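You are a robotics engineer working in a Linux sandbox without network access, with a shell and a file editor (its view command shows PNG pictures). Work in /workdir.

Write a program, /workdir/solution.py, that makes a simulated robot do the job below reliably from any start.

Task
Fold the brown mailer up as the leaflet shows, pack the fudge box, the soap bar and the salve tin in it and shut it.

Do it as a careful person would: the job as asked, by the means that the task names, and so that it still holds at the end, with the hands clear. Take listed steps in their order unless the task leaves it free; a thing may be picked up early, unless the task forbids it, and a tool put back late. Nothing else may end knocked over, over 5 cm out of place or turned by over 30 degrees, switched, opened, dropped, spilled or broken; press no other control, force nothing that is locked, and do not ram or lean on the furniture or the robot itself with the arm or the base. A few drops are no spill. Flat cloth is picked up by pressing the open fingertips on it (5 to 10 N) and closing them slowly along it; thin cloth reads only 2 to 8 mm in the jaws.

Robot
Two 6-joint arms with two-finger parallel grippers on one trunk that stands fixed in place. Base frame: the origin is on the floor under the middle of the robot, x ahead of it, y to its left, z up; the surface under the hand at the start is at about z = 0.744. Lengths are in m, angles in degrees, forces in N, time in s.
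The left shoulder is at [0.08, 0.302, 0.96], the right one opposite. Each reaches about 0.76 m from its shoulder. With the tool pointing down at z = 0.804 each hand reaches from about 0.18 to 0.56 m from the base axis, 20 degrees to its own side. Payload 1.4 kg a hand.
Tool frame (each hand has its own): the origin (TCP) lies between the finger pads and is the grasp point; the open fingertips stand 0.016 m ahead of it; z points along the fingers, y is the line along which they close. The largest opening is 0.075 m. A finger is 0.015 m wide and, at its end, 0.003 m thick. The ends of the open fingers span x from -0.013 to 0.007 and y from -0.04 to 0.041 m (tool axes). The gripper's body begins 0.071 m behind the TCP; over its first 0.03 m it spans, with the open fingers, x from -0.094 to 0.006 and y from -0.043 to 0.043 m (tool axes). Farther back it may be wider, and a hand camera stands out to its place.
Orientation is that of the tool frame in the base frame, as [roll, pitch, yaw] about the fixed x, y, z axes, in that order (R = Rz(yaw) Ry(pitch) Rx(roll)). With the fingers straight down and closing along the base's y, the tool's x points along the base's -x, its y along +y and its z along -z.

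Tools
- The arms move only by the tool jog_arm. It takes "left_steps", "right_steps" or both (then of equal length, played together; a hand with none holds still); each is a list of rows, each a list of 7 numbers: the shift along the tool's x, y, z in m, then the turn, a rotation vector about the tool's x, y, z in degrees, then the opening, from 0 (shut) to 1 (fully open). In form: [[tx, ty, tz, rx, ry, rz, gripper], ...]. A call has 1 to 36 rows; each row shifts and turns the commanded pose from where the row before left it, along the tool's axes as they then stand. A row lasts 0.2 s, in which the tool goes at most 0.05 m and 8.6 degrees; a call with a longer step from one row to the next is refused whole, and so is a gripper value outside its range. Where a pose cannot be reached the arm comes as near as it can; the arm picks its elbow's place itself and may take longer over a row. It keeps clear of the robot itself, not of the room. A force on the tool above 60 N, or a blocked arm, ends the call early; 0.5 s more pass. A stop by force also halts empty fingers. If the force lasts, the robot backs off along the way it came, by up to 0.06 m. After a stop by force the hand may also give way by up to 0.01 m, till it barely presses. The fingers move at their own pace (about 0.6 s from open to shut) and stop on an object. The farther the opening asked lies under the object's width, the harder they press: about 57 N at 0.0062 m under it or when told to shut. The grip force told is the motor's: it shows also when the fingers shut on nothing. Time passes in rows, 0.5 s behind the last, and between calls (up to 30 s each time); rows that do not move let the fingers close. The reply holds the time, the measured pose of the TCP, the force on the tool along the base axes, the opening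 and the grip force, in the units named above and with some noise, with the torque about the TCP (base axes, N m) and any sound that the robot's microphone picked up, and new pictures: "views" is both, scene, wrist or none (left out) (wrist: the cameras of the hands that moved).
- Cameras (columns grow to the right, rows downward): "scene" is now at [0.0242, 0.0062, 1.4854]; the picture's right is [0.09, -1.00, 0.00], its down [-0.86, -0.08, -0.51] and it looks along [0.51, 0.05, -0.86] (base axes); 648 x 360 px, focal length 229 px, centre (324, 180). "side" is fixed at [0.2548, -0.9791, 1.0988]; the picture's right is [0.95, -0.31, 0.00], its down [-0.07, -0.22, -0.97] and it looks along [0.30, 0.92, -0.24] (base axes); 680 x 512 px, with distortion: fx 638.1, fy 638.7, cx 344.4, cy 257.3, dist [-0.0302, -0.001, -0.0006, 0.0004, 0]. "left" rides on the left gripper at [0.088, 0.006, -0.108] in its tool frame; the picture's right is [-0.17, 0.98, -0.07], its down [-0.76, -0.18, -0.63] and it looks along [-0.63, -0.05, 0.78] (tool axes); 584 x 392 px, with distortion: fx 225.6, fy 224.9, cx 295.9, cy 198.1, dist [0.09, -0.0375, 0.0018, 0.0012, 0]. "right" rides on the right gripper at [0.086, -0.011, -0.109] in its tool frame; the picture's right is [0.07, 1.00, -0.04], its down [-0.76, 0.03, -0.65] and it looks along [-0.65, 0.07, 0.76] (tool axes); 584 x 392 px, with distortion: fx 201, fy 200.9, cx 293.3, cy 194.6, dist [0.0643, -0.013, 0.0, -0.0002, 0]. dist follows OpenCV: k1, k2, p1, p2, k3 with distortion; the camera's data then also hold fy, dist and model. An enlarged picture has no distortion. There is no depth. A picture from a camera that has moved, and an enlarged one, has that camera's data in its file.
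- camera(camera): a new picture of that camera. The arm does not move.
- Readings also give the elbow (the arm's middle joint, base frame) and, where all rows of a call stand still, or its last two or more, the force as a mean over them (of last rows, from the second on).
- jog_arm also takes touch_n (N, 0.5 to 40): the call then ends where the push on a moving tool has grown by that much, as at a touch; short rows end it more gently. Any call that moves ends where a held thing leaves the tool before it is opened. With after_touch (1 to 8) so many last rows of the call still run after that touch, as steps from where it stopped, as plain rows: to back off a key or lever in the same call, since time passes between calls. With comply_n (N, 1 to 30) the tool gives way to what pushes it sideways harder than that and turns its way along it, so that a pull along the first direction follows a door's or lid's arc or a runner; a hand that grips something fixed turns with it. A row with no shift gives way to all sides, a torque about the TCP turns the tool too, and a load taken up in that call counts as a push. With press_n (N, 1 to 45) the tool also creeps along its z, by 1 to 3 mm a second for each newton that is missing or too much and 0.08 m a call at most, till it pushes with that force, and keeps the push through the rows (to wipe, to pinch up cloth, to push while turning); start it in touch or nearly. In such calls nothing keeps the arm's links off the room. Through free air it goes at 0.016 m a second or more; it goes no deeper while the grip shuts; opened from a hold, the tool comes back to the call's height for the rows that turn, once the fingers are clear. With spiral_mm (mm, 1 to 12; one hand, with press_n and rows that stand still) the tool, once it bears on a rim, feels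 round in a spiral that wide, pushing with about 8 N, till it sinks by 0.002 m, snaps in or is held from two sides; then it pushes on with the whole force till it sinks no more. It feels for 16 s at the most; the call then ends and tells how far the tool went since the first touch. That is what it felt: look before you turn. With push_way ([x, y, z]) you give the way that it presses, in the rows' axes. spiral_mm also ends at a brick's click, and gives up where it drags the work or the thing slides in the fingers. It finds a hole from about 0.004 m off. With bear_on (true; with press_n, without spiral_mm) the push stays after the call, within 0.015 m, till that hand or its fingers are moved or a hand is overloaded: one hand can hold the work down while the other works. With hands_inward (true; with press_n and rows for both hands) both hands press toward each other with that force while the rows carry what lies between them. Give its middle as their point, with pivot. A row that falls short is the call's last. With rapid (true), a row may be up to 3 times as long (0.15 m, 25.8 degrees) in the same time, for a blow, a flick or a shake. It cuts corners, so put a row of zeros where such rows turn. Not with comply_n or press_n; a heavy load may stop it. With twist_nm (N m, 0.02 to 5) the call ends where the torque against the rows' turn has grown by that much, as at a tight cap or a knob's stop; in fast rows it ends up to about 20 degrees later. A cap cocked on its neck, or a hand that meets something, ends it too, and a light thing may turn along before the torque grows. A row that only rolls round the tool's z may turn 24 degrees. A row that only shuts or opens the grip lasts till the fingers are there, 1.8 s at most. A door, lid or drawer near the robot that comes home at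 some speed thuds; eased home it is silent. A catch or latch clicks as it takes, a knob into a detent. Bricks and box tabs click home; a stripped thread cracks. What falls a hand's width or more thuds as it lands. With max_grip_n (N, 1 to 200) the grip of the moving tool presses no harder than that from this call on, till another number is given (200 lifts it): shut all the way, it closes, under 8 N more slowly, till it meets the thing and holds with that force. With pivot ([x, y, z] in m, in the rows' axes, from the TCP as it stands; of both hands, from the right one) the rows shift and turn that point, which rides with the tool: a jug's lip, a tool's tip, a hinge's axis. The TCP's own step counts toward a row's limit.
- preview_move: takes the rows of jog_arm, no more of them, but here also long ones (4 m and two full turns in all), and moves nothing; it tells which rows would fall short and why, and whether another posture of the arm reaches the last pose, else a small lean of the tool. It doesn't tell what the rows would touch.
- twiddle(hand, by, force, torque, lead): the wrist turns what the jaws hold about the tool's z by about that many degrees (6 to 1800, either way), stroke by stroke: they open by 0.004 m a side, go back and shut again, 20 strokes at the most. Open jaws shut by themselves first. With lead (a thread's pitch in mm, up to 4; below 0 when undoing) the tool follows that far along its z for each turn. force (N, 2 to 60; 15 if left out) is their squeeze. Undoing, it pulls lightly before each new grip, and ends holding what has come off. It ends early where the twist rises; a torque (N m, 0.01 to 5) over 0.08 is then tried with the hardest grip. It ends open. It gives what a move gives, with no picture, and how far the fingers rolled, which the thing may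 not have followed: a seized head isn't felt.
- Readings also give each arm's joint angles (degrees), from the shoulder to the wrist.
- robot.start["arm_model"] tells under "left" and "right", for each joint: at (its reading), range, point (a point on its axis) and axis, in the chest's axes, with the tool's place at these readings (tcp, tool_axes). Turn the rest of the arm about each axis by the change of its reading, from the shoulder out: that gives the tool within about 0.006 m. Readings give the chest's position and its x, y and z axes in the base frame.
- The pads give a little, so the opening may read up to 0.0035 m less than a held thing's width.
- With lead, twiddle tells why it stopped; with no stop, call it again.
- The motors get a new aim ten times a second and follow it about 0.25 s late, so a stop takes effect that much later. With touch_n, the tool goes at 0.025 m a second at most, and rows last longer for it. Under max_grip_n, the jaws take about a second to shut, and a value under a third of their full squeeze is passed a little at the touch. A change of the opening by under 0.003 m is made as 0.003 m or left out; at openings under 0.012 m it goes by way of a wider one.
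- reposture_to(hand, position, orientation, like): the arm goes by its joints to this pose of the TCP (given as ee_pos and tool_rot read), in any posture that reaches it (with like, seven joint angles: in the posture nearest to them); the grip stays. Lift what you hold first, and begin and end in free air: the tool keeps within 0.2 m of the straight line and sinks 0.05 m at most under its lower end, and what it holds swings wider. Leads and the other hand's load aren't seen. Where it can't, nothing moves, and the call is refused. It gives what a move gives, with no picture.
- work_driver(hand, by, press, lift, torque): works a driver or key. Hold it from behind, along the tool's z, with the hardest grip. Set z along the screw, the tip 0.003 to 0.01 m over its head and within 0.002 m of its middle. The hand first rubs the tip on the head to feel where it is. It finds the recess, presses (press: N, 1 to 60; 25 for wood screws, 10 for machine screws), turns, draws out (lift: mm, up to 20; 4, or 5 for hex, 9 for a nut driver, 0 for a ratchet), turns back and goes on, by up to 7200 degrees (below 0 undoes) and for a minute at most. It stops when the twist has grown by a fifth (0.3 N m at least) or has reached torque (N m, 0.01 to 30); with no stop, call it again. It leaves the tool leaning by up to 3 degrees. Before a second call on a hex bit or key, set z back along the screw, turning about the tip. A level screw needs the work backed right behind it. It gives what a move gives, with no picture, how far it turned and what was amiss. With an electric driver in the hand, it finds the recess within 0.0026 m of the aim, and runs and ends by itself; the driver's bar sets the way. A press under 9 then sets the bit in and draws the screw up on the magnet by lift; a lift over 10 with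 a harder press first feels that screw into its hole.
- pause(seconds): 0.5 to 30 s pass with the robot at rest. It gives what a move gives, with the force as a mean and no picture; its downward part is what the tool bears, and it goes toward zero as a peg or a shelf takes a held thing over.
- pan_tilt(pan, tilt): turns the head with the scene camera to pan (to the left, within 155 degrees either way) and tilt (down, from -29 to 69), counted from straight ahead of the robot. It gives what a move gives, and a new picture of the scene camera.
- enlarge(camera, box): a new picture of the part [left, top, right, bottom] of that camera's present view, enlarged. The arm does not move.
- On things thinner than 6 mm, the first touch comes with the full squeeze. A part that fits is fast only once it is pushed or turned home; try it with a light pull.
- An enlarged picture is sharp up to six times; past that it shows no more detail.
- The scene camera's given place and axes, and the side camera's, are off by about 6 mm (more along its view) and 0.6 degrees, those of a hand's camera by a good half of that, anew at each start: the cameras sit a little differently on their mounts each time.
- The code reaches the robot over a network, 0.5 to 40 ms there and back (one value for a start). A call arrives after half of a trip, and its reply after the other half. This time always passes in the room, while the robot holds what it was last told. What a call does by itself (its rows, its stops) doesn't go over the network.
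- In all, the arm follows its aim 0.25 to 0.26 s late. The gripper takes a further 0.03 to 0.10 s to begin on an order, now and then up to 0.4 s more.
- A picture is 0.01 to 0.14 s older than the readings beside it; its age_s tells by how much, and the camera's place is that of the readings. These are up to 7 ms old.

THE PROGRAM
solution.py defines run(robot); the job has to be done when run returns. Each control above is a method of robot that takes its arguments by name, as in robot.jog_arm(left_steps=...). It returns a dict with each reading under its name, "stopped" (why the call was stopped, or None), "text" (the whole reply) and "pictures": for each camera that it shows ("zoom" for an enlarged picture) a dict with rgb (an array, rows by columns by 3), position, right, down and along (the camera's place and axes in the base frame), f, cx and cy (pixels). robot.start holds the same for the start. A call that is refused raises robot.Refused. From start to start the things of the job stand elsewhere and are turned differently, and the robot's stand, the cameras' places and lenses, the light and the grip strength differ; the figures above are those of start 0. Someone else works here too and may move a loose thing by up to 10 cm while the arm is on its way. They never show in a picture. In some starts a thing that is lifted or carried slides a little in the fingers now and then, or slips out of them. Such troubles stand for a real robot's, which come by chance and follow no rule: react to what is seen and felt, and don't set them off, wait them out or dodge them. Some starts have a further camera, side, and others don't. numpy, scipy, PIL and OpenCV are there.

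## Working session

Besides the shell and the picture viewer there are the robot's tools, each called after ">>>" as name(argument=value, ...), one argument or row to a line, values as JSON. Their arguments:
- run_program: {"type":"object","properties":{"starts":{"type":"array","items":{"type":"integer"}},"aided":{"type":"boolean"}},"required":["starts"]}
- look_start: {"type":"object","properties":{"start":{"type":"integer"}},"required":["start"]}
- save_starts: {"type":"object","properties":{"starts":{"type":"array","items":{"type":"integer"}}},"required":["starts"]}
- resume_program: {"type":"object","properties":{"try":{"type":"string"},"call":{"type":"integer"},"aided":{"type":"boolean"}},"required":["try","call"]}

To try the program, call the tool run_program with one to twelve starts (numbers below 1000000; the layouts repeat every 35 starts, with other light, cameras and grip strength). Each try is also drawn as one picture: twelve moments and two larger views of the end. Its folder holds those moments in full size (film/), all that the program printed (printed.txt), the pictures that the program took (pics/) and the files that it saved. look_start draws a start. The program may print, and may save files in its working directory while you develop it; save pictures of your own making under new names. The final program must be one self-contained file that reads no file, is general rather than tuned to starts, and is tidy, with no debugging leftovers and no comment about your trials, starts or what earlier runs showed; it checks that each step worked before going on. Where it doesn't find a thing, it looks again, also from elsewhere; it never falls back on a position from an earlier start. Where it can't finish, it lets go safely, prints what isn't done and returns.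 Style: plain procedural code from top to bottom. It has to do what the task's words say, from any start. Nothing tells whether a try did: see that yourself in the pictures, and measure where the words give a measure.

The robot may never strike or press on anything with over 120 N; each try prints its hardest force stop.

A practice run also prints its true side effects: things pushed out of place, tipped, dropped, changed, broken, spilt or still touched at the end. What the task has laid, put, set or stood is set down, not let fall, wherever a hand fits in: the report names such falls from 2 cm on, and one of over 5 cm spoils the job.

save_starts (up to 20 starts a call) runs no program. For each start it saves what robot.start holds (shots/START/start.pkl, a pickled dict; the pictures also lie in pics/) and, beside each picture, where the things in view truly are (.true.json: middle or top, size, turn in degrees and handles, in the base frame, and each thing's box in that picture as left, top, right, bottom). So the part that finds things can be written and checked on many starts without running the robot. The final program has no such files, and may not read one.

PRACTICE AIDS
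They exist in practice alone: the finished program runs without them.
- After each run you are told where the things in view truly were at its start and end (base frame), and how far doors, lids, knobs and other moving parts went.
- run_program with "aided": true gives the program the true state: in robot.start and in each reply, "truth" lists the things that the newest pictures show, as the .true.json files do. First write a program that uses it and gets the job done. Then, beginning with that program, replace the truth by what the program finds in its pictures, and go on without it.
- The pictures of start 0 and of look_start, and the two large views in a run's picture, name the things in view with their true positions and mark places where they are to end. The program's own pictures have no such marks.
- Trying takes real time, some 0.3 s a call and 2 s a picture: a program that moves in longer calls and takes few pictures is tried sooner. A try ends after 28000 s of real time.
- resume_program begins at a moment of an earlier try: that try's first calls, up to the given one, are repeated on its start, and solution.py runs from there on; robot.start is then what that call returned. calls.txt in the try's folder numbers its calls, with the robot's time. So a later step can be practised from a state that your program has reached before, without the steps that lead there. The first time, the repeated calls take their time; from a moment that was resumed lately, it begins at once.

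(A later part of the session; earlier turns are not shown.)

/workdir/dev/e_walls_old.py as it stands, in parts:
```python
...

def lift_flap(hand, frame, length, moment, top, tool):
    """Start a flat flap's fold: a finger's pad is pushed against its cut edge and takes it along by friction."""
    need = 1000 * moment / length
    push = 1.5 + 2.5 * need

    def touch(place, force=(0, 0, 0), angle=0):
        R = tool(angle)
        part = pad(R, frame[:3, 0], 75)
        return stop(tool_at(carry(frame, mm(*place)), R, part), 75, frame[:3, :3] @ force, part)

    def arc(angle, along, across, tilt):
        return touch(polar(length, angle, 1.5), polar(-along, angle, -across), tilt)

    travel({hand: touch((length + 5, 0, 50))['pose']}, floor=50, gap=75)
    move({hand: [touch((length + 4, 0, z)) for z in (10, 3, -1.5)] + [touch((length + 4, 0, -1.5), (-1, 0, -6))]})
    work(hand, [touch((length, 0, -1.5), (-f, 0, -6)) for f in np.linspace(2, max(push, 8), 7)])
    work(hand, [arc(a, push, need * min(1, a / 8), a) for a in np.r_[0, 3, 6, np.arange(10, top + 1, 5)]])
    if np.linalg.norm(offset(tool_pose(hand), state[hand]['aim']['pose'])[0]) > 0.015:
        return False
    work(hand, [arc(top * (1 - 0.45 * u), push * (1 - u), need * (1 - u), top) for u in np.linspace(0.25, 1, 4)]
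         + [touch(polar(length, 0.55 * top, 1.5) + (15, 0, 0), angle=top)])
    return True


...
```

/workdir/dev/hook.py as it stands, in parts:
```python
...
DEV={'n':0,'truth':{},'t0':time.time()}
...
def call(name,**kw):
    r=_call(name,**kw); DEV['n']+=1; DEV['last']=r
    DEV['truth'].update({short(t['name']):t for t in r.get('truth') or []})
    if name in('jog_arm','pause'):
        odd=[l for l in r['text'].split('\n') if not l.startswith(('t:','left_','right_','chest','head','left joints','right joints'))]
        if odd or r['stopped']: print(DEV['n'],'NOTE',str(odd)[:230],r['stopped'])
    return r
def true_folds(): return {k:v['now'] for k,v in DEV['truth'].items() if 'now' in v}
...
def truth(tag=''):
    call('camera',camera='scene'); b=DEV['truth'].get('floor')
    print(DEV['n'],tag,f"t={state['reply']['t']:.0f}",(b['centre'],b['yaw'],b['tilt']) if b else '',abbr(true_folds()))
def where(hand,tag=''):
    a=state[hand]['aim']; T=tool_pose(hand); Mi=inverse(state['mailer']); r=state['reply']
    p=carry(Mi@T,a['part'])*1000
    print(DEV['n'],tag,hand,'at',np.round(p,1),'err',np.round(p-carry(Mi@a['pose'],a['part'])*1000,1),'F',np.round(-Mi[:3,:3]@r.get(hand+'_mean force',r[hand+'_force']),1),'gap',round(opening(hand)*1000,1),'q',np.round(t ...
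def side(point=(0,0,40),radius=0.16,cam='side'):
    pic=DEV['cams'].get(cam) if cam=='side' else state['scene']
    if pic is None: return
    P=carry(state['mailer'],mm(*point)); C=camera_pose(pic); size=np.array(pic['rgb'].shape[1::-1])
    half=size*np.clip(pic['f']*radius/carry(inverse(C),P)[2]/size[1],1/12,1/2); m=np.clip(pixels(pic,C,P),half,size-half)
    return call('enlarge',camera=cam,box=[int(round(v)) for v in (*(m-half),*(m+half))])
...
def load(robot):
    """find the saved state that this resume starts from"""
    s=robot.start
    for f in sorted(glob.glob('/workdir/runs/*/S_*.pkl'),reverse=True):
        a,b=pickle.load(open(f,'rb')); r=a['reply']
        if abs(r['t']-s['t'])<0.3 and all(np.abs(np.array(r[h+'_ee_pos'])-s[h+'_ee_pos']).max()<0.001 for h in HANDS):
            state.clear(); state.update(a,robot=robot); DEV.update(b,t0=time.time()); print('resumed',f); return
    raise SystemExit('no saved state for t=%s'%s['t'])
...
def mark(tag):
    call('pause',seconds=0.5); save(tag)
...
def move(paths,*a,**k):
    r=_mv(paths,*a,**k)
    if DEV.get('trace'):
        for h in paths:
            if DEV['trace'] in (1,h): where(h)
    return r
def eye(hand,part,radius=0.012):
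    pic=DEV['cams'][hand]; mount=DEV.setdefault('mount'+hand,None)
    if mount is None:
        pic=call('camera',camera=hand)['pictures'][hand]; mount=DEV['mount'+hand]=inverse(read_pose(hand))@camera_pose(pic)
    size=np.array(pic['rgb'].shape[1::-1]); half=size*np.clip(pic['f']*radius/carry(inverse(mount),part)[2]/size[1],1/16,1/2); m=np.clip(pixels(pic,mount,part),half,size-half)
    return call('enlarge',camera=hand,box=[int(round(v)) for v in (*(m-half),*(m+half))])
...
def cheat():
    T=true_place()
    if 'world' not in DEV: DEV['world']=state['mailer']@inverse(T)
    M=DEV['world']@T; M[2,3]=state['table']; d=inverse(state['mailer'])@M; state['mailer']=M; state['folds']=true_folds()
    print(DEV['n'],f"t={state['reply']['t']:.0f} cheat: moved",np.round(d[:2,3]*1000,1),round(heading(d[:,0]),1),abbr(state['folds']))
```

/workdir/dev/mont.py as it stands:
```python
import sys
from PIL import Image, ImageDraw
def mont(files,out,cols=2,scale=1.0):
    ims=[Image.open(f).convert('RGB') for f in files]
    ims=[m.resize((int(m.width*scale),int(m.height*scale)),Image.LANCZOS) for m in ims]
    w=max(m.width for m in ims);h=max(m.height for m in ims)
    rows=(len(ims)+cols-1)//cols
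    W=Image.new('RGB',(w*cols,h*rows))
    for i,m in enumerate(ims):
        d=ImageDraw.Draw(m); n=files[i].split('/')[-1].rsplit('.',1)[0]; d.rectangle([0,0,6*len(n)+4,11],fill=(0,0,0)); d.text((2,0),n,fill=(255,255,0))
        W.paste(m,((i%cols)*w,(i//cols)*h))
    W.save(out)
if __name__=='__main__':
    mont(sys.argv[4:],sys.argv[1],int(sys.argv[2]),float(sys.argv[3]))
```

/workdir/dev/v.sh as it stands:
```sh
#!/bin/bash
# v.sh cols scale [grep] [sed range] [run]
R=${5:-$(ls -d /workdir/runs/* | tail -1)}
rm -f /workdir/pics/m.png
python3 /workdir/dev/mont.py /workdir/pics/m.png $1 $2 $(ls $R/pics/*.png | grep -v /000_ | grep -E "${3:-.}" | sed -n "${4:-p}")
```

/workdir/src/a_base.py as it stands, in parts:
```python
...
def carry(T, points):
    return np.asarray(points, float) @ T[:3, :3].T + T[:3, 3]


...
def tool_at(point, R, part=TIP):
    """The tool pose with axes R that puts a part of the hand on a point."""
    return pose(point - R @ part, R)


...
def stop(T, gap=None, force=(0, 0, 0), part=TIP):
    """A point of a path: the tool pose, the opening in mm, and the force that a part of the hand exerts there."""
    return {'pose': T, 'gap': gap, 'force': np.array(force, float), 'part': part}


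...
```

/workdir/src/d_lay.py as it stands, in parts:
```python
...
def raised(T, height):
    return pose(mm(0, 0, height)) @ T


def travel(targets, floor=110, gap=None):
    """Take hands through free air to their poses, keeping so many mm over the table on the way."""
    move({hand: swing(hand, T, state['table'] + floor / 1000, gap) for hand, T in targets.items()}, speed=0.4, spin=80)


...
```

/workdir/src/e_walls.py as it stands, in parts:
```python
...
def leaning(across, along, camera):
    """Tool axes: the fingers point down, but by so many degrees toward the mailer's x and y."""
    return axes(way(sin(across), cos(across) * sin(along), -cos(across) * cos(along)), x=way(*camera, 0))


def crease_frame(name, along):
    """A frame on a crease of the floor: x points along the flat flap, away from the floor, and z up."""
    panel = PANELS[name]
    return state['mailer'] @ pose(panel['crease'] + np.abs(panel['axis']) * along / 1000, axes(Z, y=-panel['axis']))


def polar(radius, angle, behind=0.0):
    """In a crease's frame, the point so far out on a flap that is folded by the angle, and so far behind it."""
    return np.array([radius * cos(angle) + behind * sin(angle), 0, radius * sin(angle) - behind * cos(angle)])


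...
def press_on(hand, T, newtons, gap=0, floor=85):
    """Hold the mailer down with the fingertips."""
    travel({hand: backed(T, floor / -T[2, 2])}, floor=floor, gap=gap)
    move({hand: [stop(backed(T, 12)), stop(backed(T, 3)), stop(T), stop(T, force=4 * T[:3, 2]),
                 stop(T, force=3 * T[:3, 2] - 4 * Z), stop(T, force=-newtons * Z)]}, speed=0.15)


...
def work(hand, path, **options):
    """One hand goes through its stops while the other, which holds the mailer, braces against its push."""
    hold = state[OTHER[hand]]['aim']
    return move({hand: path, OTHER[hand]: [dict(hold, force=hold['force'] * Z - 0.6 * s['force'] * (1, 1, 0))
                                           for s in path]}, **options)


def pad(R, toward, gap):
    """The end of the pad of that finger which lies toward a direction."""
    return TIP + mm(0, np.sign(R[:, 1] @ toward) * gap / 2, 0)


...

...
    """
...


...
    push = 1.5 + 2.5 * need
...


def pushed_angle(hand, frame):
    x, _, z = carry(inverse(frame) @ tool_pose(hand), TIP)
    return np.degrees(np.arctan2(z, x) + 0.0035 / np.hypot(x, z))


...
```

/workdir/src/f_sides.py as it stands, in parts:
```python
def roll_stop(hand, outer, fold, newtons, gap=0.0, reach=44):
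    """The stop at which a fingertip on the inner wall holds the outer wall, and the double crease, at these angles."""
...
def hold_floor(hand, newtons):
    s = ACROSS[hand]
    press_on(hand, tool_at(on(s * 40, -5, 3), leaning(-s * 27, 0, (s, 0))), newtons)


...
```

View /workdir/pics/m.png

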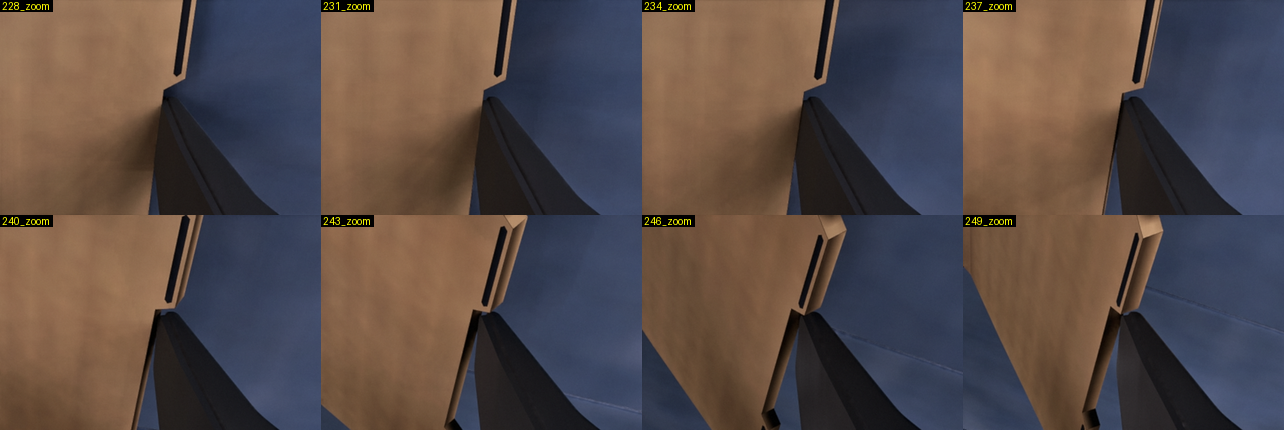

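```bash
cd /workdir && cp src/e_walls.py dev/e_walls_old.py && python3 - <<'EOF'
import re
s=open('src/e_walls.py').read()
a=s.index('def lift_flap'); b=s.index('def pushed_angle')
s=s[:a]+'''def flap_stop(flap, angle, depth, load=1.0, thrust=0.0, gap=75):
    """The stop at which the outer finger, so deep behind a flap's edge, holds it folded by the angle.

    It bears that share of the crease's moment, and thrusts toward the crease with so many newtons.
    """
    frame, R = flap['frame'], flap['tool'](angle)
    up = max(depth, 0) if R[:, 2] @ frame[:3, :3] @ polar(0, angle, 1) > 0 else 0
    part = pad(R, frame[:3, 0], gap) - mm(0, 0, up)
    radius = flap['length'] - depth + up
    return dict(stop(tool_at(carry(frame, mm(*polar(radius, angle, 1.5))), R, part), gap,
                frame[:3, :3] @ polar(-thrust, angle, -load * 1000 * flap['moment'] / radius), part), folds={flap['name']: angle})


def raise_flap(hand, flap, depth):
    """Stand a flat flap up: a finger's pad takes its cut edge along by friction, and then slides down behind it."""
    need = 1000 * flap['moment'] / flap['length']
    push = 1.5 + 2.5 * need
    beside, against = flap_stop(flap, 0, -4, 0), flap_stop(flap, 0, 0, 0)
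    inward = -flap['frame'][:3, 0]
    travel({hand: raised(beside['pose'], 50)}, floor=50, gap=75)
    move({hand: [dict(beside, pose=raised(beside['pose'], z)) for z in (12, 4, 0)] + [dict(beside, force=inward - 6 * Z)]})
    work(hand, [dict(against, force=f * inward - 6 * Z) for f in np.linspace(2, max(push, 8), 7)])
    work(hand, [flap_stop(flap, a, np.interp(a, (42, 75), (0, depth)), min(1, a / 8),
                          np.interp(a, (15, 35, 75, 90), (push, 1 + 1.2 * need, 0.85 * need, 0)))
                for a in np.r_[0, 3, 6, np.arange(10, 91, 5)]])


'''+s[b:]
open('src/e_walls.py','w').write(s)
s=open('src/f_sides.py').read()
a=s.index('def lift_side')
s=s[:a]+'''def raise_side(hand):
    s, name = ACROSS[hand], hand + ' outer wall'
    flap = {'name': name, 'frame': crease_frame(name, -6), 'length': 134.7, 'moment': 0.15,
            'tool': lambda a: leaning(-s * np.clip(a, 6, 25), np.interp(a, (3, 25), (6, 30)), (0, -1))}
    raise_flap(hand, flap, 20)
    work(hand, [flap_stop(flap, a, 20) for a in (95, 100)] + [flap_stop(flap, a, 20, 0) for a in range(90, 29, -10)]
         + [flap_stop(flap, 30, -15, 0)])
'''
open('src/f_sides.py','w').write(s)
EOF
cat > solution.py <<'EOF'
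exec(open('/workdir/dev/hook.py').read())
def run(robot):
    load(robot); h='left'; s=ACROSS[h]
    def look(t=''): side((s*90,0,50),0.11); truth(t)
    hold_floor(OTHER[h],18); DEV['trace']=h
    raise_side(h); look()
    if true_folds()[h+' outer wall']<25: return
    move({h:[roll_stop(h,30,0,0,reach=85),roll_stop(h,30,0,0)]})
    work(h,[roll_stop(h,a,np.interp(a,(45,90),(0,15)),np.interp(a,(45,90),(0,1.3))) for a in range(36,93,8)]); look(); mark('up')
    for a,b in ((20,61),(68,93),(100,117)):
        work(h,[roll_stop(h,92,f,np.interp(f,(15,36),(1.3,3.2)),np.interp(f,(30,75,100,115),(0,60,60,52))) for f in range(a,b,8)]); look()
    mark('roll')
    for a,b in ((120,141),(150,161),(170,181)):
        work(h,[roll_stop(h,90,f,3.2*(180-f)/60,10+44*sin(f)) for f in range(a,b,10)],max_grip_n=20); look()
EOF
```

```text
(no output)
```

>>> resume_program(
  try="039_start8",
  call=180,
  aided=true,
)

```text
start 8: the program ran to its end; ended at 274 s after 9 calls; force stops 0; side effects: farm box is still touched; picture: runs/042_start8/film.png
truly, at the start (base frame, m): brown mailer middle [0.368, 0.042, 0.74], turned 1.0 degrees; fudge box middle [0.269, 0.498, 0.75], turned 164.0 degrees; brown mailer inside top [0.368, 0.046, 0.742], turned 1.0 degrees; soap bar middle [0.511, 0.309, 0.749], turned 45.0 degrees; salve tin middle [0.492, -0.259, 0.748], turned 139.0 degrees; brown mailer left front ear middle [0.248, -0.05, 0.74], turned to -0.0 degrees (shut 90.0, open 0.0); brown mailer left outer wall middle [0.237, 0.04, 0.74], turned to -0.0 degrees (shut 90.0, open 0.0); brown mailer front wall middle [0.369, -0.049, 0.74], turned to 0.0 degrees (shut 90.0, open 0.0); brown mailer left wall top middle [0.201, 0.039, 0.74], turned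 to -0.0 degrees (shut 90.0, open 0.0); brown mailer left inner wall middle [0.166, 0.038, 0.74], turned to -0.0 degrees (shut 90.0, open 0.0); brown mailer left back ear middle [0.245, 0.13, 0.74], turned to 0.0 degrees (shut 90.0, open 0.0); brown mailer lid middle [0.364, 0.223, 0.74], turned to -0.0 degrees (shut 90.0, open 0.0); brown mailer back wall middle [0.366, 0.134, 0.74], turned to -0.0 degrees (shut 90.0, open 0.0); brown mailer left lid wing middle [0.253, 0.222, 0.74], turned to 0.0 degrees (shut 90.0, open 0.0); brown mailer tuck flap middle [0.363, 0.31, 0.74], turned to -0.0 degrees (shut 90.0, open 0.0); brown mailer right front ear middle [0.491, -0.046, 0.74], turned to -0.0 degrees (shut 90.0, open 0.0)
truly, at the end (base frame, m): brown mailer middle [0.399, -0.012, 0.74], turned -90.0 degrees; fudge box middle [0.269, 0.498, 0.75], turned 164.0 degrees; brown mailer inside top [0.403, -0.012, 0.742], turned -90.0 degrees; soap bar middle [0.525, 0.309, 0.749], turned 51.0 degrees; salve tin middle [0.489, -0.267, 0.748], turned 142.0 degrees; brown mailer left inner wall middle [0.398, 0.182, 0.778], turned to -0.9 degrees (shut 90.0, open 0.0); brown mailer right front ear middle [0.352, -0.115, 0.779], turned to 70.8 degrees (shut 90.0, open 0.0); brown mailer right back ear middle [0.449, -0.117, 0.779], turned to 65.8 degrees (shut 90.0, open 0.0); brown mailer right outer wall middle [0.399, -0.143, 0.741], turned to 0.3 degrees (shut 90.0, open 0.0); brown mailer front wall middle [0.328, -0.012, 0.77], turned to 68.3 degrees (shut 90.0, open 0.0); brown mailer back wall middle [0.471, -0.011, 0.77], turned to 65.8 degrees (shut 90.0, open 0.0); brown mailer left wall top middle [0.398, 0.153, 0.758], turned to 21.0 degrees (shut 90.0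, open 0.0); brown mailer right wall top middle [0.399, -0.178, 0.741], turned to -0.2 degrees (shut 90.0, open 0.0); brown mailer left front ear middle [0.35, 0.093, 0.778], turned to 68.3 degrees (shut 90.0, open 0.0); brown mailer left outer wall middle [0.398, 0.118, 0.748], turned to 14.3 degrees (shut 90.0, open 0.0); brown mailer left back ear middle [0.448, 0.094, 0.779], turned to 67.3 degrees (shut 90.0, open 0.0)
truly, parts that move: brown mailer left front ear turns from 90 (shut) to 0 (open) degrees: -0 at the start, -0 to 68.4 on the way, 68.3 at the end; brown mailer left outer wall turns from 90 (shut) to 0 (open) degrees: -0 at the start, -0 to 14.3 on the way, 14.3 at the end; brown mailer front wall turns from 90 (shut) to 0 (open) degrees: 0 at the start, 0 to 69.5 on the way, 68.3 at the end; brown mailer left wall top turns from 90 (shut) to 0 (open) degrees: -0 at the start, -0 to 21 on the way, 21 at the end; brown mailer left inner wall turns from 90 (shut) to 0 (open) degrees: -0 at the start, -0.9 to -0 on the way, -0.9 at the end; brown mailer left back ear turns from 90 (shut) to 0 (open) degrees: 0 at the start, 0 to 67.4 on the way, 67.3 at the end; brown mailer lid turns from 90 (shut) to 0 (open) degrees: -0 at the start, -0 to 16.4 on the way, 16.4 at the end; brown mailer back wall turns from 90 (shut) to 0 (open) degrees: -0 at the start, -0 to 66.6 on the way, 65.8 at the end
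resumed /workdir/runs/039_start8/S_earsleft.pkl
183  left at [-199.5   -4.    52.9] err [ 0.2  2.  -1.1] F [ 0.   1.5 -0.9] gap 74.7 q [ 15.  30. 109.  34.  86.  15.]
184  left at [-234.7   -6.2   -0.5] err [ 2.3 -0.2 -0.5] F [ 0.6 -1.1 -8.4] gap 75.0 q [ 15.  37. 112.  25.  85.  16.]
185  left at [-229.7   -6.4   -0.4] err [ 3.3 -0.4 -0.4] F [ 7.1 -0.6 -6.1] gap 75.0 q [ 15.  37. 111.  26.  85.  16.]
186  left at [-93.   -7.5 118.7] err [ 6.8 -1.5  2.5] F [2.  0.4 0.1] gap 74.7 q [ 30.  11. 124.   8.  80.  40.]
187  left at [-227.7   -6.3   76.9] err [ 1.  -0.3  1.9] F [-1.7  0.4  2.3] gap 74.7 q [  6.   9. 137.   2.  68.  20.]
189  t=274 ([0.399, -0.012, 0.74], -90.0, 0) lfe=68 low=14 fw=68 lwt=21 lbe=67 l=16 bw=66 t=1 rfe=71 rbe=66
```

```bash
cd /workdir && dev/v.sh 3 0.7 zoom
```

```text
(no output)
```

View /workdir/pics/m.png

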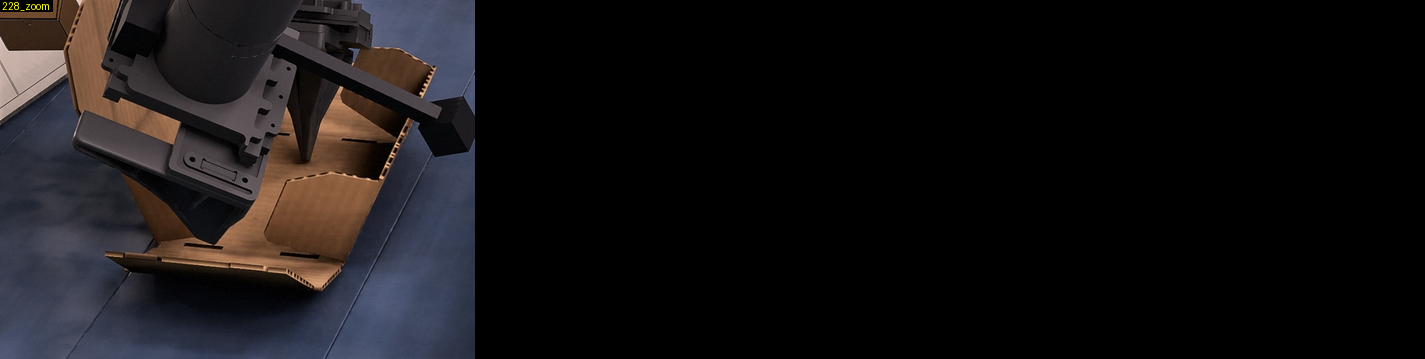

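```bash
cd /workdir && cp solution.py dev/s_side.py && cat >> dev/hook.py <<'EOF'
def some(*keys):
    call('camera',camera='scene'); f=true_folds(); print('    ',' '.join(''.join(w[0] for w in k.split())+f'={v:.0f}' for k,v in f.items() if any(q in k for q in keys)))
EOF
cat > solution.py <<'EOF'
exec(open('/workdir/dev/hook.py').read())
_w=work
def work(h,path,**k):
    if len(path)==20:
        _w(h,path[:7])
        for s in path[7:19]:
            _w(h,[s],**k); eye(h,s['part'],0.02); some('left outer','left wall top','left inner')
        raise SystemExit
    return _w(h,path,**k)
def run(robot):
    load(robot); h='left'; s=ACROSS[h]
    hold_floor(OTHER[h],18);  DEV['trace']=h
    try: raise_side(h)
    except SystemExit: pass
EOF
```

```text
(no output)
```

>>> resume_program(
  try="039_start8",
  call=180,
  aided=true,
)

```text
start 8: the program ran to its end; ended at 279 s after 43 calls; force stops 0; side effects: farm box is still touched; picture: runs/043_start8/film.png
truly, at the start (base frame, m): brown mailer middle [0.368, 0.042, 0.74], turned 1.0 degrees; fudge box middle [0.269, 0.498, 0.75], turned 164.0 degrees; brown mailer inside top [0.368, 0.046, 0.742], turned 1.0 degrees; soap bar middle [0.511, 0.309, 0.749], turned 45.0 degrees; salve tin middle [0.492, -0.259, 0.748], turned 139.0 degrees; brown mailer left front ear middle [0.248, -0.05, 0.74], turned to -0.0 degrees (shut 90.0, open 0.0); brown mailer left outer wall middle [0.237, 0.04, 0.74], turned to -0.0 degrees (shut 90.0, open 0.0); brown mailer front wall middle [0.369, -0.049, 0.74], turned to 0.0 degrees (shut 90.0, open 0.0); brown mailer left wall top middle [0.201, 0.039, 0.74], turned to -0.0 degrees (shut 90.0, open 0.0); brown mailer left inner wall middle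 [0.166, 0.038, 0.74], turned to -0.0 degrees (shut 90.0, open 0.0); brown mailer left back ear middle [0.245, 0.13, 0.74], turned to 0.0 degrees (shut 90.0, open 0.0); brown mailer lid middle [0.364, 0.223, 0.74], turned to -0.0 degrees (shut 90.0, open 0.0); brown mailer back wall middle [0.366, 0.134, 0.74], turned to -0.0 degrees (shut 90.0, open 0.0); brown mailer left lid wing middle [0.253, 0.222, 0.74], turned to 0.0 degrees (shut 90.0, open 0.0); brown mailer tuck flap middle [0.363, 0.31, 0.74], turned to -0.0 degrees (shut 90.0, open 0.0); brown mailer right front ear middle [0.491, -0.046, 0.74], turned to -0.0 degrees (shut 90.0, open 0.0)
truly, at the end (base frame, m): brown mailer middle [0.399, -0.012, 0.74], turned -90.0 degrees; fudge box middle [0.269, 0.498, 0.75], turned 164.0 degrees; brown mailer inside top [0.403, -0.012, 0.742], turned -90.0 degrees; soap bar middle [0.525, 0.309, 0.749], turned 51.0 degrees; salve tin middle [0.489, -0.267, 0.748], turned 142.0 degrees; brown mailer right front ear middle [0.352, -0.115, 0.778], turned to 70.8 degrees (shut 90.0, open 0.0); brown mailer right back ear middle [0.448, -0.117, 0.779], turned to 65.8 degrees (shut 90.0, open 0.0); brown mailer right outer wall middle [0.399, -0.143, 0.741], turned to 0.3 degrees (shut 90.0, open 0.0); brown mailer front wall middle [0.328, -0.012, 0.771], turned to 69.5 degrees (shut 90.0, open 0.0); brown mailer back wall middle [0.471, -0.011, 0.77], turned to 66.6 degrees (shut 90.0, open 0.0); brown mailer right wall top middle [0.399, -0.178, 0.741], turned to -0.2 degrees (shut 90.0, open 0.0); brown mailer left lid wing middle [0.49, 0.1, 0.858], turned to 0.1 degrees (shut 90.0, open 0.0); brown mailer left front ear middle [0.351, 0.093, 0.778], turned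 to 68.3 degrees (shut 90.0, open 0.0); brown mailer left back ear middle [0.447, 0.094, 0.779], turned to 67.3 degrees (shut 90.0, open 0.0); brown mailer lid middle [0.49, -0.011, 0.857], turned to 16.4 degrees (shut 90.0, open 0.0); brown mailer right lid wing middle [0.491, -0.122, 0.858], turned to 0.1 degrees (shut 90.0, open 0.0)
truly, parts that move: brown mailer left front ear turns from 90 (shut) to 0 (open) degrees: -0 at the start, -0 to 68.3 on the way, 68.3 at the end; brown mailer left outer wall turns from 90 (shut) to 0 (open) degrees: -0 at the start, -0 to 17.7 on the way, 2.9 at the end; brown mailer front wall turns from 90 (shut) to 0 (open) degrees: 0 at the start, 0 to 69.5 on the way, 69.5 at the end; brown mailer left wall top turns from 90 (shut) to 0 (open) degrees: -0 at the start, -1.2 to 12.6 on the way, -1.2 at the end; brown mailer left inner wall turns from 90 (shut) to 0 (open) degrees: -0 at the start, -0.9 to 11.7 on the way, -0.9 at the end; brown mailer left back ear turns from 90 (shut) to 0 (open) degrees: 0 at the start, 0 to 67.3 on the way, 67.3 at the end; brown mailer lid turns from 90 (shut) to 0 (open) degrees: -0 at the start, -0 to 16.4 on the way, 16.4 at the end; brown mailer back wall turns from 90 (shut) to 0 (open) degrees: -0 at the start, -0 to 66.6 on the way, 66.6 at the end
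resumed /workdir/runs/039_start8/S_earsleft.pkl
183  left at [-199.5   -4.    52.9] err [ 0.2  2.  -1.1] F [ 0.   1.5 -0.9] gap 74.7 q [ 15.  30. 109.  34.  86.  15.]
184  left at [-234.7   -6.2   -0.5] err [ 2.3 -0.2 -0.5] F [ 0.6 -1.1 -8.4] gap 75.0 q [ 15.  37. 112.  25.  85.  16.]
185  left at [-228.2   -6.5   -0.3] err [ 4.8 -0.5 -0.3] F [ 7.4  0.1 -5.7] gap 75.0 q [ 16.  37. 111.  25.  84.  16.]
186  left at [-218.4   -8.    58. ] err [ 2.6 -2.   0.9] F [2.8 1.4 0.1] gap 75.0 q [  8.  13. 139.  -3.  68.  21.]
187  left at [-212.4   -7.9   68.8] err [ 3.3 -1.9  1.3] F [2.9 4.  0.3] gap 75.0 q [  9.  11. 138.  -1.  69.  22.]
     low=18 lwt=13 liw=12
191  left at [-204.8   -8.1   78.5] err [ 4.7 -2.1  0.9] F [0.9 1.1 2. ] gap 74.7 q [ 10.   9. 137.   1.  69.  23.]
     low=3 lwt=-1 liw=-1
194  left at [-191.5   -7.3   90.2] err [10.9 -1.3  3.3] F [1.4 3.8 1.1] gap 74.7 q [ 12.   8. 135.   3.  69.  25.]
     low=3 lwt=-1 liw=-1
197  left at [-183.2   -7.9   98.4] err [11.4 -1.9  2.8] F [-0.  -0.5  0.7] gap 74.7 q [ 14.   8. 134.   4.  70.  26.]
     low=3 lwt=-1 liw=-1
200  left at [-176.3   -8.1  105.8] err [ 9.8 -2.1  2. ] F [2.  2.2 1.5] gap 74.7 q [ 15.   7. 133.   5.  71.  28.]
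     low=3 lwt=-1 liw=-1
203  left at [-167.9   -7.   113.5] err [ 8.9 -1.   2.5] F [-0.9 -1.   0.7] gap 74.7 q [ 17.   7. 132.   6.  72.  29.]
     low=3 lwt=-1 liw=-1
206  left at [-158.5   -7.6  119.2] err [ 8.5 -1.6  1.8] F [1.2 2.6 0. ] gap 74.7 q [ 19.   8. 130.   7.  73.  31.]
     low=3 lwt=-1 liw=-1
209  left at [-141.5   -6.5  113.1] err [ 9.2 -0.5  2.8] F [-0.  -2.4  0.7] gap 74.7 q [ 21.   7. 130.   7.  75.  33.]
     low=3 lwt=-1 liw=-1
212  left at [-130.9   -6.2  113.6] err [ 9.1 -0.2  2. ] F [0.5 0.9 0.1] gap 74.7 q [ 23.   8. 129.   7.  76.  34.]
     low=3 lwt=-1 liw=-1
215  left at [-121.    -6.6  113.6] err [ 8.4 -0.6  1.7] F [ 0.1  1.6 -0.4] gap 74.7 q [ 25.   9. 128.   6.  77.  36.]
     low=3 lwt=-1 liw=-1
218  left at [-111.9   -5.7  116.6] err [7.8 0.3 2.4] F [0.6 2.2 0.1] gap 74.7 q [ 26.   9. 127.   6.  78.  37.]
     low=3 lwt=-1 liw=-1
221  left at [-101.8   -6.2  118.4] err [ 8.  -0.2  2.8] F [0.6 0.8 0.3] gap 74.7 q [ 28.  10. 126.   7.  79.  38.]
     low=3 lwt=-1 liw=-1
```

```bash
cd /workdir && dev/v.sh 4 0.5 zoom
```

```text
(no output)
```

View /workdir/pics/m.png

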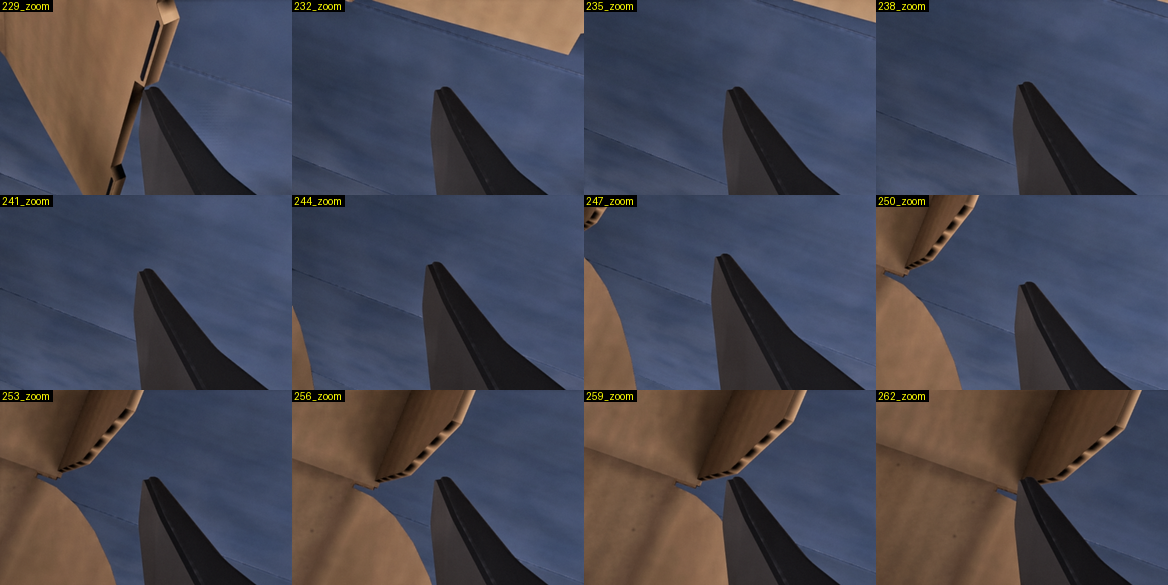

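```bash
cd /workdir
python3 - <<'EOF'
s=open('src/e_walls.py').read()
a=s.index('def flap_stop'); b=s.index('def pushed_angle')
s=s[:a]+'''def lift_flap(hand, flap, top, tool):
    """Start a flat flap's fold: a fingertip is pushed against its cut edge and takes it along by friction."""
    frame, length = flap['frame'], flap['length']
    need = 1000 * flap['moment'] / length
    push = 1.5 + 2.5 * need

    def touch(place, force=(0, 0, 0), angle=0):
        R = tool(angle)
        part = pad(R, frame[:3, 0], 75)
        return stop(tool_at(carry(frame, mm(*place)), R, part), 75, frame[:3, :3] @ force, part)

    def arc(angle, along, across, tilt):
        return touch(polar(length, angle, 1.5), polar(-along, angle, -across), tilt)

    travel({hand: touch((length + 5, 0, 50))['pose']}, floor=50, gap=75)
    move({hand: [touch((length + 4, 0, z)) for z in (10, 3, -1.5)] + [touch((length + 4, 0, -1.5), (-1, 0, -6))]})
    work(hand, [touch((length, 0, -1.5), (-f, 0, -6)) for f in np.linspace(2, max(push, 8), 7)])
    work(hand, [arc(a, push, need * min(1, a / 8), a) for a in np.r_[0, 3, 6, np.arange(10, top + 1, 5)]])
    work(hand, [arc(top * (1 - 0.45 * u), push * (1 - u), need * (1 - u), top) for u in np.linspace(0.25, 1, 4)]
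         + [touch(polar(length, 0.55 * top, 1.5) + (15, 0, 0), angle=top)])


def push_flap(flap, angle, load=1.0, clear=0.0):
    """The stop at which shut fingers, reaching behind a flap's edge, hold it folded by the angle."""
    frame, depth, R = flap['frame'], flap['depth'], flap['tool'](angle)
    tilt = np.degrees(np.arctan2(-R[:, 2] @ frame[:3, 0], -R[2, 2]))
    up = depth if angle + tilt < 98 else 0
    part = pad(R, -frame[:3, 0], 4 + 0.3 * up) - mm(0, 0, up)
    radius = flap['length'] - depth + up
    need = load * 1000 * flap['moment'] / radius
    return dict(stop(tool_at(carry(frame, mm(*polar(radius, angle, 1.5) + clear * X)), R, part), 0,
                frame[:3, :3] @ polar(-need * np.tan(np.radians(max(0, 85 - angle - tilt))), angle, -need), part), folds={flap['name']: angle})


def scoop_flap(hand, flap, top):
    """Shut fingers go down to the table beside a flap that stands off it, get under its edge and push it over."""
    low = np.degrees((flap['depth'] + 1.5) / flap['length'])
    beside = push_flap(flap, low, 0, 14)
    move({hand: [dict(beside, pose=raised(beside['pose'], 35)), beside, push_flap(flap, low, 0)]})
    work(hand, [push_flap(flap, a, min(1, a / 30)) for a in np.arange(top, low, -6)[::-1]])


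'''+s[b:]
open('src/e_walls.py','w').write(s)
s=open('src/f_sides.py').read()
a=s.index('def raise_side')
s=s[:a]+'''def raise_side(hand):
    s, name = ACROSS[hand], hand + ' outer wall'
    flap = {'name': name, 'frame': crease_frame(name, -6), 'length': 134.7, 'moment': 0.15, 'depth': 19,
            'tool': lambda a: leaning(-s * np.interp(a, (50, 115), (27, 0)), 30, (0, -1))}
    lift_flap(hand, flap, 55, lambda a: leaning(-s * np.clip(a, 6, 20), np.interp(a, (3, 25), (6, 30)), (0, -1)))
    some(hand)
    scoop_flap(hand, flap, 92)
'''
open('src/f_sides.py','w').write(s)
EOF
cat > solution.py <<'EOF'
exec(open('/workdir/dev/hook.py').read())
def run(robot):
    load(robot); h='left'; s=ACROSS[h]
    def look(t=''): side((s*90,0,50),0.11); some(h,'t wall','k wall')
    hold_floor(OTHER[h],18)
    raise_side(h); look(); mark('up'); DEV['trace']=h
    if true_folds()[h+' outer wall']<25: return
    for a,b in ((20,61),(68,93),(100,117)):
        work(h,[roll_stop(h,92,f,np.interp(f,(15,36),(1.3,3.2)),np.interp(f,(30,75,100,115),(0,60,60,52))) for f in range(a,b,8)]); look()
    mark('roll')
    for a,b in ((120,141),(150,161),(170,181)):
        work(h,[roll_stop(h,90,f,3.2*(180-f)/60,10+44*sin(f)) for f in range(a,b,10)],max_grip_n=20); look()
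EOF
```

```text
(no output)
```

>>> resume_program(
  try="039_start8",
  call=180,
  aided=true,
)

```text
start 8: the program ran to its end; ended at 288 s after 32 calls; force stops 0; side effects: farm box is still touched; farm box left side is still touched; farm box left inner is still touched; picture: runs/044_start8/film.png
truly, at the start (base frame, m): brown mailer middle [0.368, 0.042, 0.74], turned 1.0 degrees; fudge box middle [0.269, 0.498, 0.75], turned 164.0 degrees; brown mailer inside top [0.368, 0.046, 0.742], turned 1.0 degrees; soap bar middle [0.511, 0.309, 0.749], turned 45.0 degrees; salve tin middle [0.492, -0.259, 0.748], turned 139.0 degrees; brown mailer left front ear middle [0.248, -0.05, 0.74], turned to -0.0 degrees (shut 90.0, open 0.0); brown mailer left outer wall middle [0.237, 0.04, 0.74], turned to -0.0 degrees (shut 90.0, open 0.0); brown mailer front wall middle [0.369, -0.049, 0.74], turned to 0.0 degrees (shut 90.0, open 0.0); brown mailer left wall top middle [0.201, 0.039, 0.74], turned to -0.0 degrees (shut 90.0, open 0.0); brown mailer left inner wall middle [0.166, 0.038, 0.74], turned to -0.0 degrees (shut 90.0, open 0.0); brown mailer left back ear middle [0.245, 0.13, 0.74], turned to 0.0 degrees (shut 90.0, open 0.0); brown mailer lid middle [0.364, 0.223, 0.74], turned to -0.0 degrees (shut 90.0, open 0.0); brown mailer back wall middle [0.366, 0.134, 0.74], turned to -0.0 degrees (shut 90.0, open 0.0); brown mailer left lid wing middle [0.253, 0.222, 0.74], turned to 0.0 degrees (shut 90.0, open 0.0); brown mailer tuck flap middle [0.363, 0.31, 0.74], turned to -0.0 degrees (shut 90.0, open 0.0); brown mailer right front ear middle [0.491, -0.046, 0.74], turned to -0.0 degrees (shut 90.0, open 0.0)
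truly, at the end (base frame, m): brown mailer middle [0.399, -0.012, 0.74], turned -90.0 degrees; fudge box middle [0.269, 0.498, 0.75], turned 164.0 degrees; brown mailer inside top [0.403, -0.012, 0.742], turned -90.0 degrees; soap bar middle [0.525, 0.309, 0.749], turned 51.0 degrees; salve tin middle [0.489, -0.267, 0.748], turned 142.0 degrees; brown mailer left inner wall middle [0.398, 0.058, 0.794], turned to 105.6 degrees (shut 90.0, open 0.0); brown mailer left wall top middle [0.398, 0.085, 0.809], turned to 18.4 degrees (shut 90.0, open 0.0); brown mailer left outer wall middle [0.398, 0.087, 0.773], turned to 90.0 degrees (shut 90.0, open 0.0); brown mailer left front ear middle [0.351, 0.083, 0.78], turned to 90.7 degrees (shut 90.0, open 0.0); brown mailer right front ear middle [0.35, -0.115, 0.779], turned to 70.7 degrees (shut 90.0, open 0.0); brown mailer left back ear middle [0.449, 0.083, 0.78], turned to 90.6 degrees (shut 90.0, open 0.0); brown mailer right back ear middle [0.451, -0.117, 0.779], turned to 65.7 degrees (shut 90.0, open 0.0); brown mailer right outer wall middle [0.399, -0.143, 0.741], turned to 0.3 degrees (shut 90.0, open 0.0); brown mailer front wall middle [0.326, -0.012, 0.77], turned to 65.8 degrees (shut 90.0, open 0.0); brown mailer back wall middle [0.473, -0.012, 0.769], turned to 62.2 degrees (shut 90.0, open 0.0); brown mailer right wall top middle [0.399, -0.179, 0.741], turned to -0.2 degrees (shut 90.0, open 0.0)
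truly, parts that move: brown mailer left front ear turns from 90 (shut) to 0 (open) degrees: -0 at the start, -0 to 92.5 on the way, 90.7 at the end; brown mailer left outer wall turns from 90 (shut) to 0 (open) degrees: -0 at the start, -0 to 90.2 on the way, 90 at the end; brown mailer front wall turns from 90 (shut) to 0 (open) degrees: 0 at the start, 0 to 69.5 on the way, 65.8 at the end; brown mailer left wall top turns from 90 (shut) to 0 (open) degrees: -0 at the start, -0 to 53.2 on the way, 18.4 at the end; brown mailer left inner wall turns from 90 (shut) to 0 (open) degrees: -0 at the start, -1.6 to 105.6 on the way, 105.6 at the end; brown mailer left back ear turns from 90 (shut) to 0 (open) degrees: 0 at the start, 0 to 92.2 on the way, 90.6 at the end; brown mailer lid turns from 90 (shut) to 0 (open) degrees: -0 at the start, -0 to 16.4 on the way, 16.4 at the end; brown mailer back wall turns from 90 (shut) to 0 (open) degrees: -0 at the start, -0 to 66.6 on the way, 62.2 at the end
resumed /workdir/runs/039_start8/S_earsleft.pkl
     lfe=68 low=0 lwt=4 liw=-2 lbe=67 lw=0
     lfe=80 low=70 fw=66 lwt=38 liw=12 lbe=79 bw=62 lw=0 rwt=-0
SAVED up at call 193 t=277 real=25
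194  left at [-54.4  -8.5  90.7] err [-0.1 -2.5 -3.5] F [ 2.2  1.4 -2.5] gap 39.8 q [ 40.  22. 113.  22. 108.  37.]
     lfe=88 low=86 fw=66 lwt=53 liw=21 lbe=89 bw=62 lw=0 rwt=-0
197  left at [-50.   -9.1  65.7] err [-3.1 -3.1 -3.8] F [ 0.6 -0.5 -4.3] gap 60.0 q [ 40.  25. 115.  18. 109.  37.]
     lfe=92 low=89 fw=66 lwt=45 liw=59 lbe=92 bw=62 lw=0 rwt=-0
200  left at [-53.8  -8.8  55.1] err [-3.3 -2.8  4.5] F [ 1.7  1.4 -7.6] gap 52.0 q [ 41.  27. 116.  15. 109.  37.]
     lfe=92 low=90 fw=66 lwt=33 liw=85 lbe=92 bw=62 lw=0 rwt=-0
SAVED roll at call 203 t=283 real=37
204  left at [-61.2  -7.1  51.6] err [ 1.2 -1.1 15.5] F [  0.1   7.3 -15.8] gap 41.9 q [ 40.  27. 118.  12. 109.  36.]
     lfe=92 low=90 fw=66 lwt=23 liw=100 lbe=91 bw=62 lw=0 rwt=-0
207  left at [-68.5  -6.4  51.2] err [ 6.6 -0.4 24.4] F [  0.6   8.5 -19.6] gap 40.3 q [ 40.  26. 119.  11. 108.  36.]
     lfe=91 low=90 fw=66 lwt=19 liw=104 lbe=91 bw=62 lw=0 rwt=-0
210  left at [-72.8  -5.7  51.2] err [13.3  0.3 28.7] F [  1.4   9.2 -20.5] gap 39.3 q [ 39.  26. 120.   9. 107.  35.]
     lfe=91 low=90 fw=66 lwt=18 liw=106 lbe=91 bw=62 lw=0 rwt=-0
```

```bash
cd /workdir && dev/v.sh 3 0.7 zoom
```

```text
(no output)
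```

View /workdir/pics/m.png

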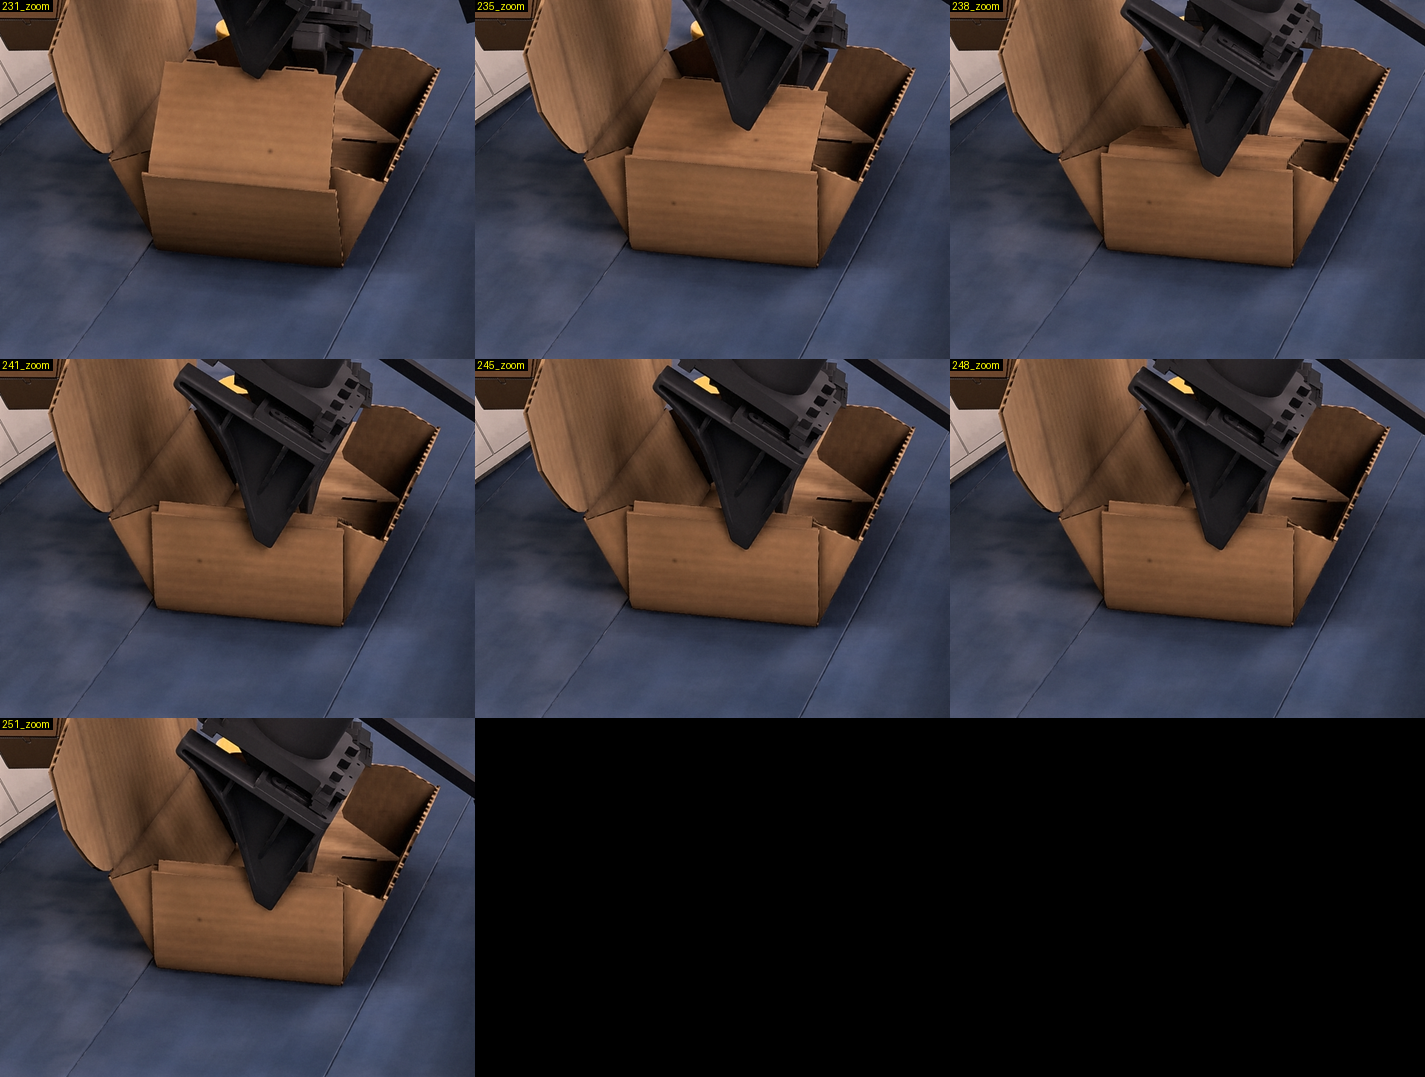

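```bash
cd /workdir && cp solution.py dev/s_side.py
cat > solution.py <<'EOF'
exec(open('/workdir/dev/hook.py').read())
def run(robot):
    load(robot); cheat(); h='right'
    press_on('left',tool_at(on(0,30,3),leaning(0,-45,(-1,0))),22,floor=90)
    flap={'name':'front wall','frame':crease_frame('front wall',30),'length':64.6,'moment':0.22,'depth':14,'tool':lambda a:leaning(0,np.interp(a,(90,150),(30,15)),(-1,0))}
    travel({h:raised(push_flap(flap,60,0,10)['pose'],40)},floor=85,gap=0)
    work(h,[push_flap(flap,60,0,10)])
    for top in (150,156,162,168):
        work(h,[push_flap(flap,a,np.interp(a,(80,140),(0,1))) for a in range(top,65,-8)][::-1],wait=0.4); where(h,f'{top} pushed {pushed_angle(h,flap["frame"]):.0f}'); some('front'); side((0,-30,20),0.12)
        work(h,[push_flap(flap,a,0) for a in range(top-5,65,-12)]); some('front')
EOF
```

```text
(no output)
```

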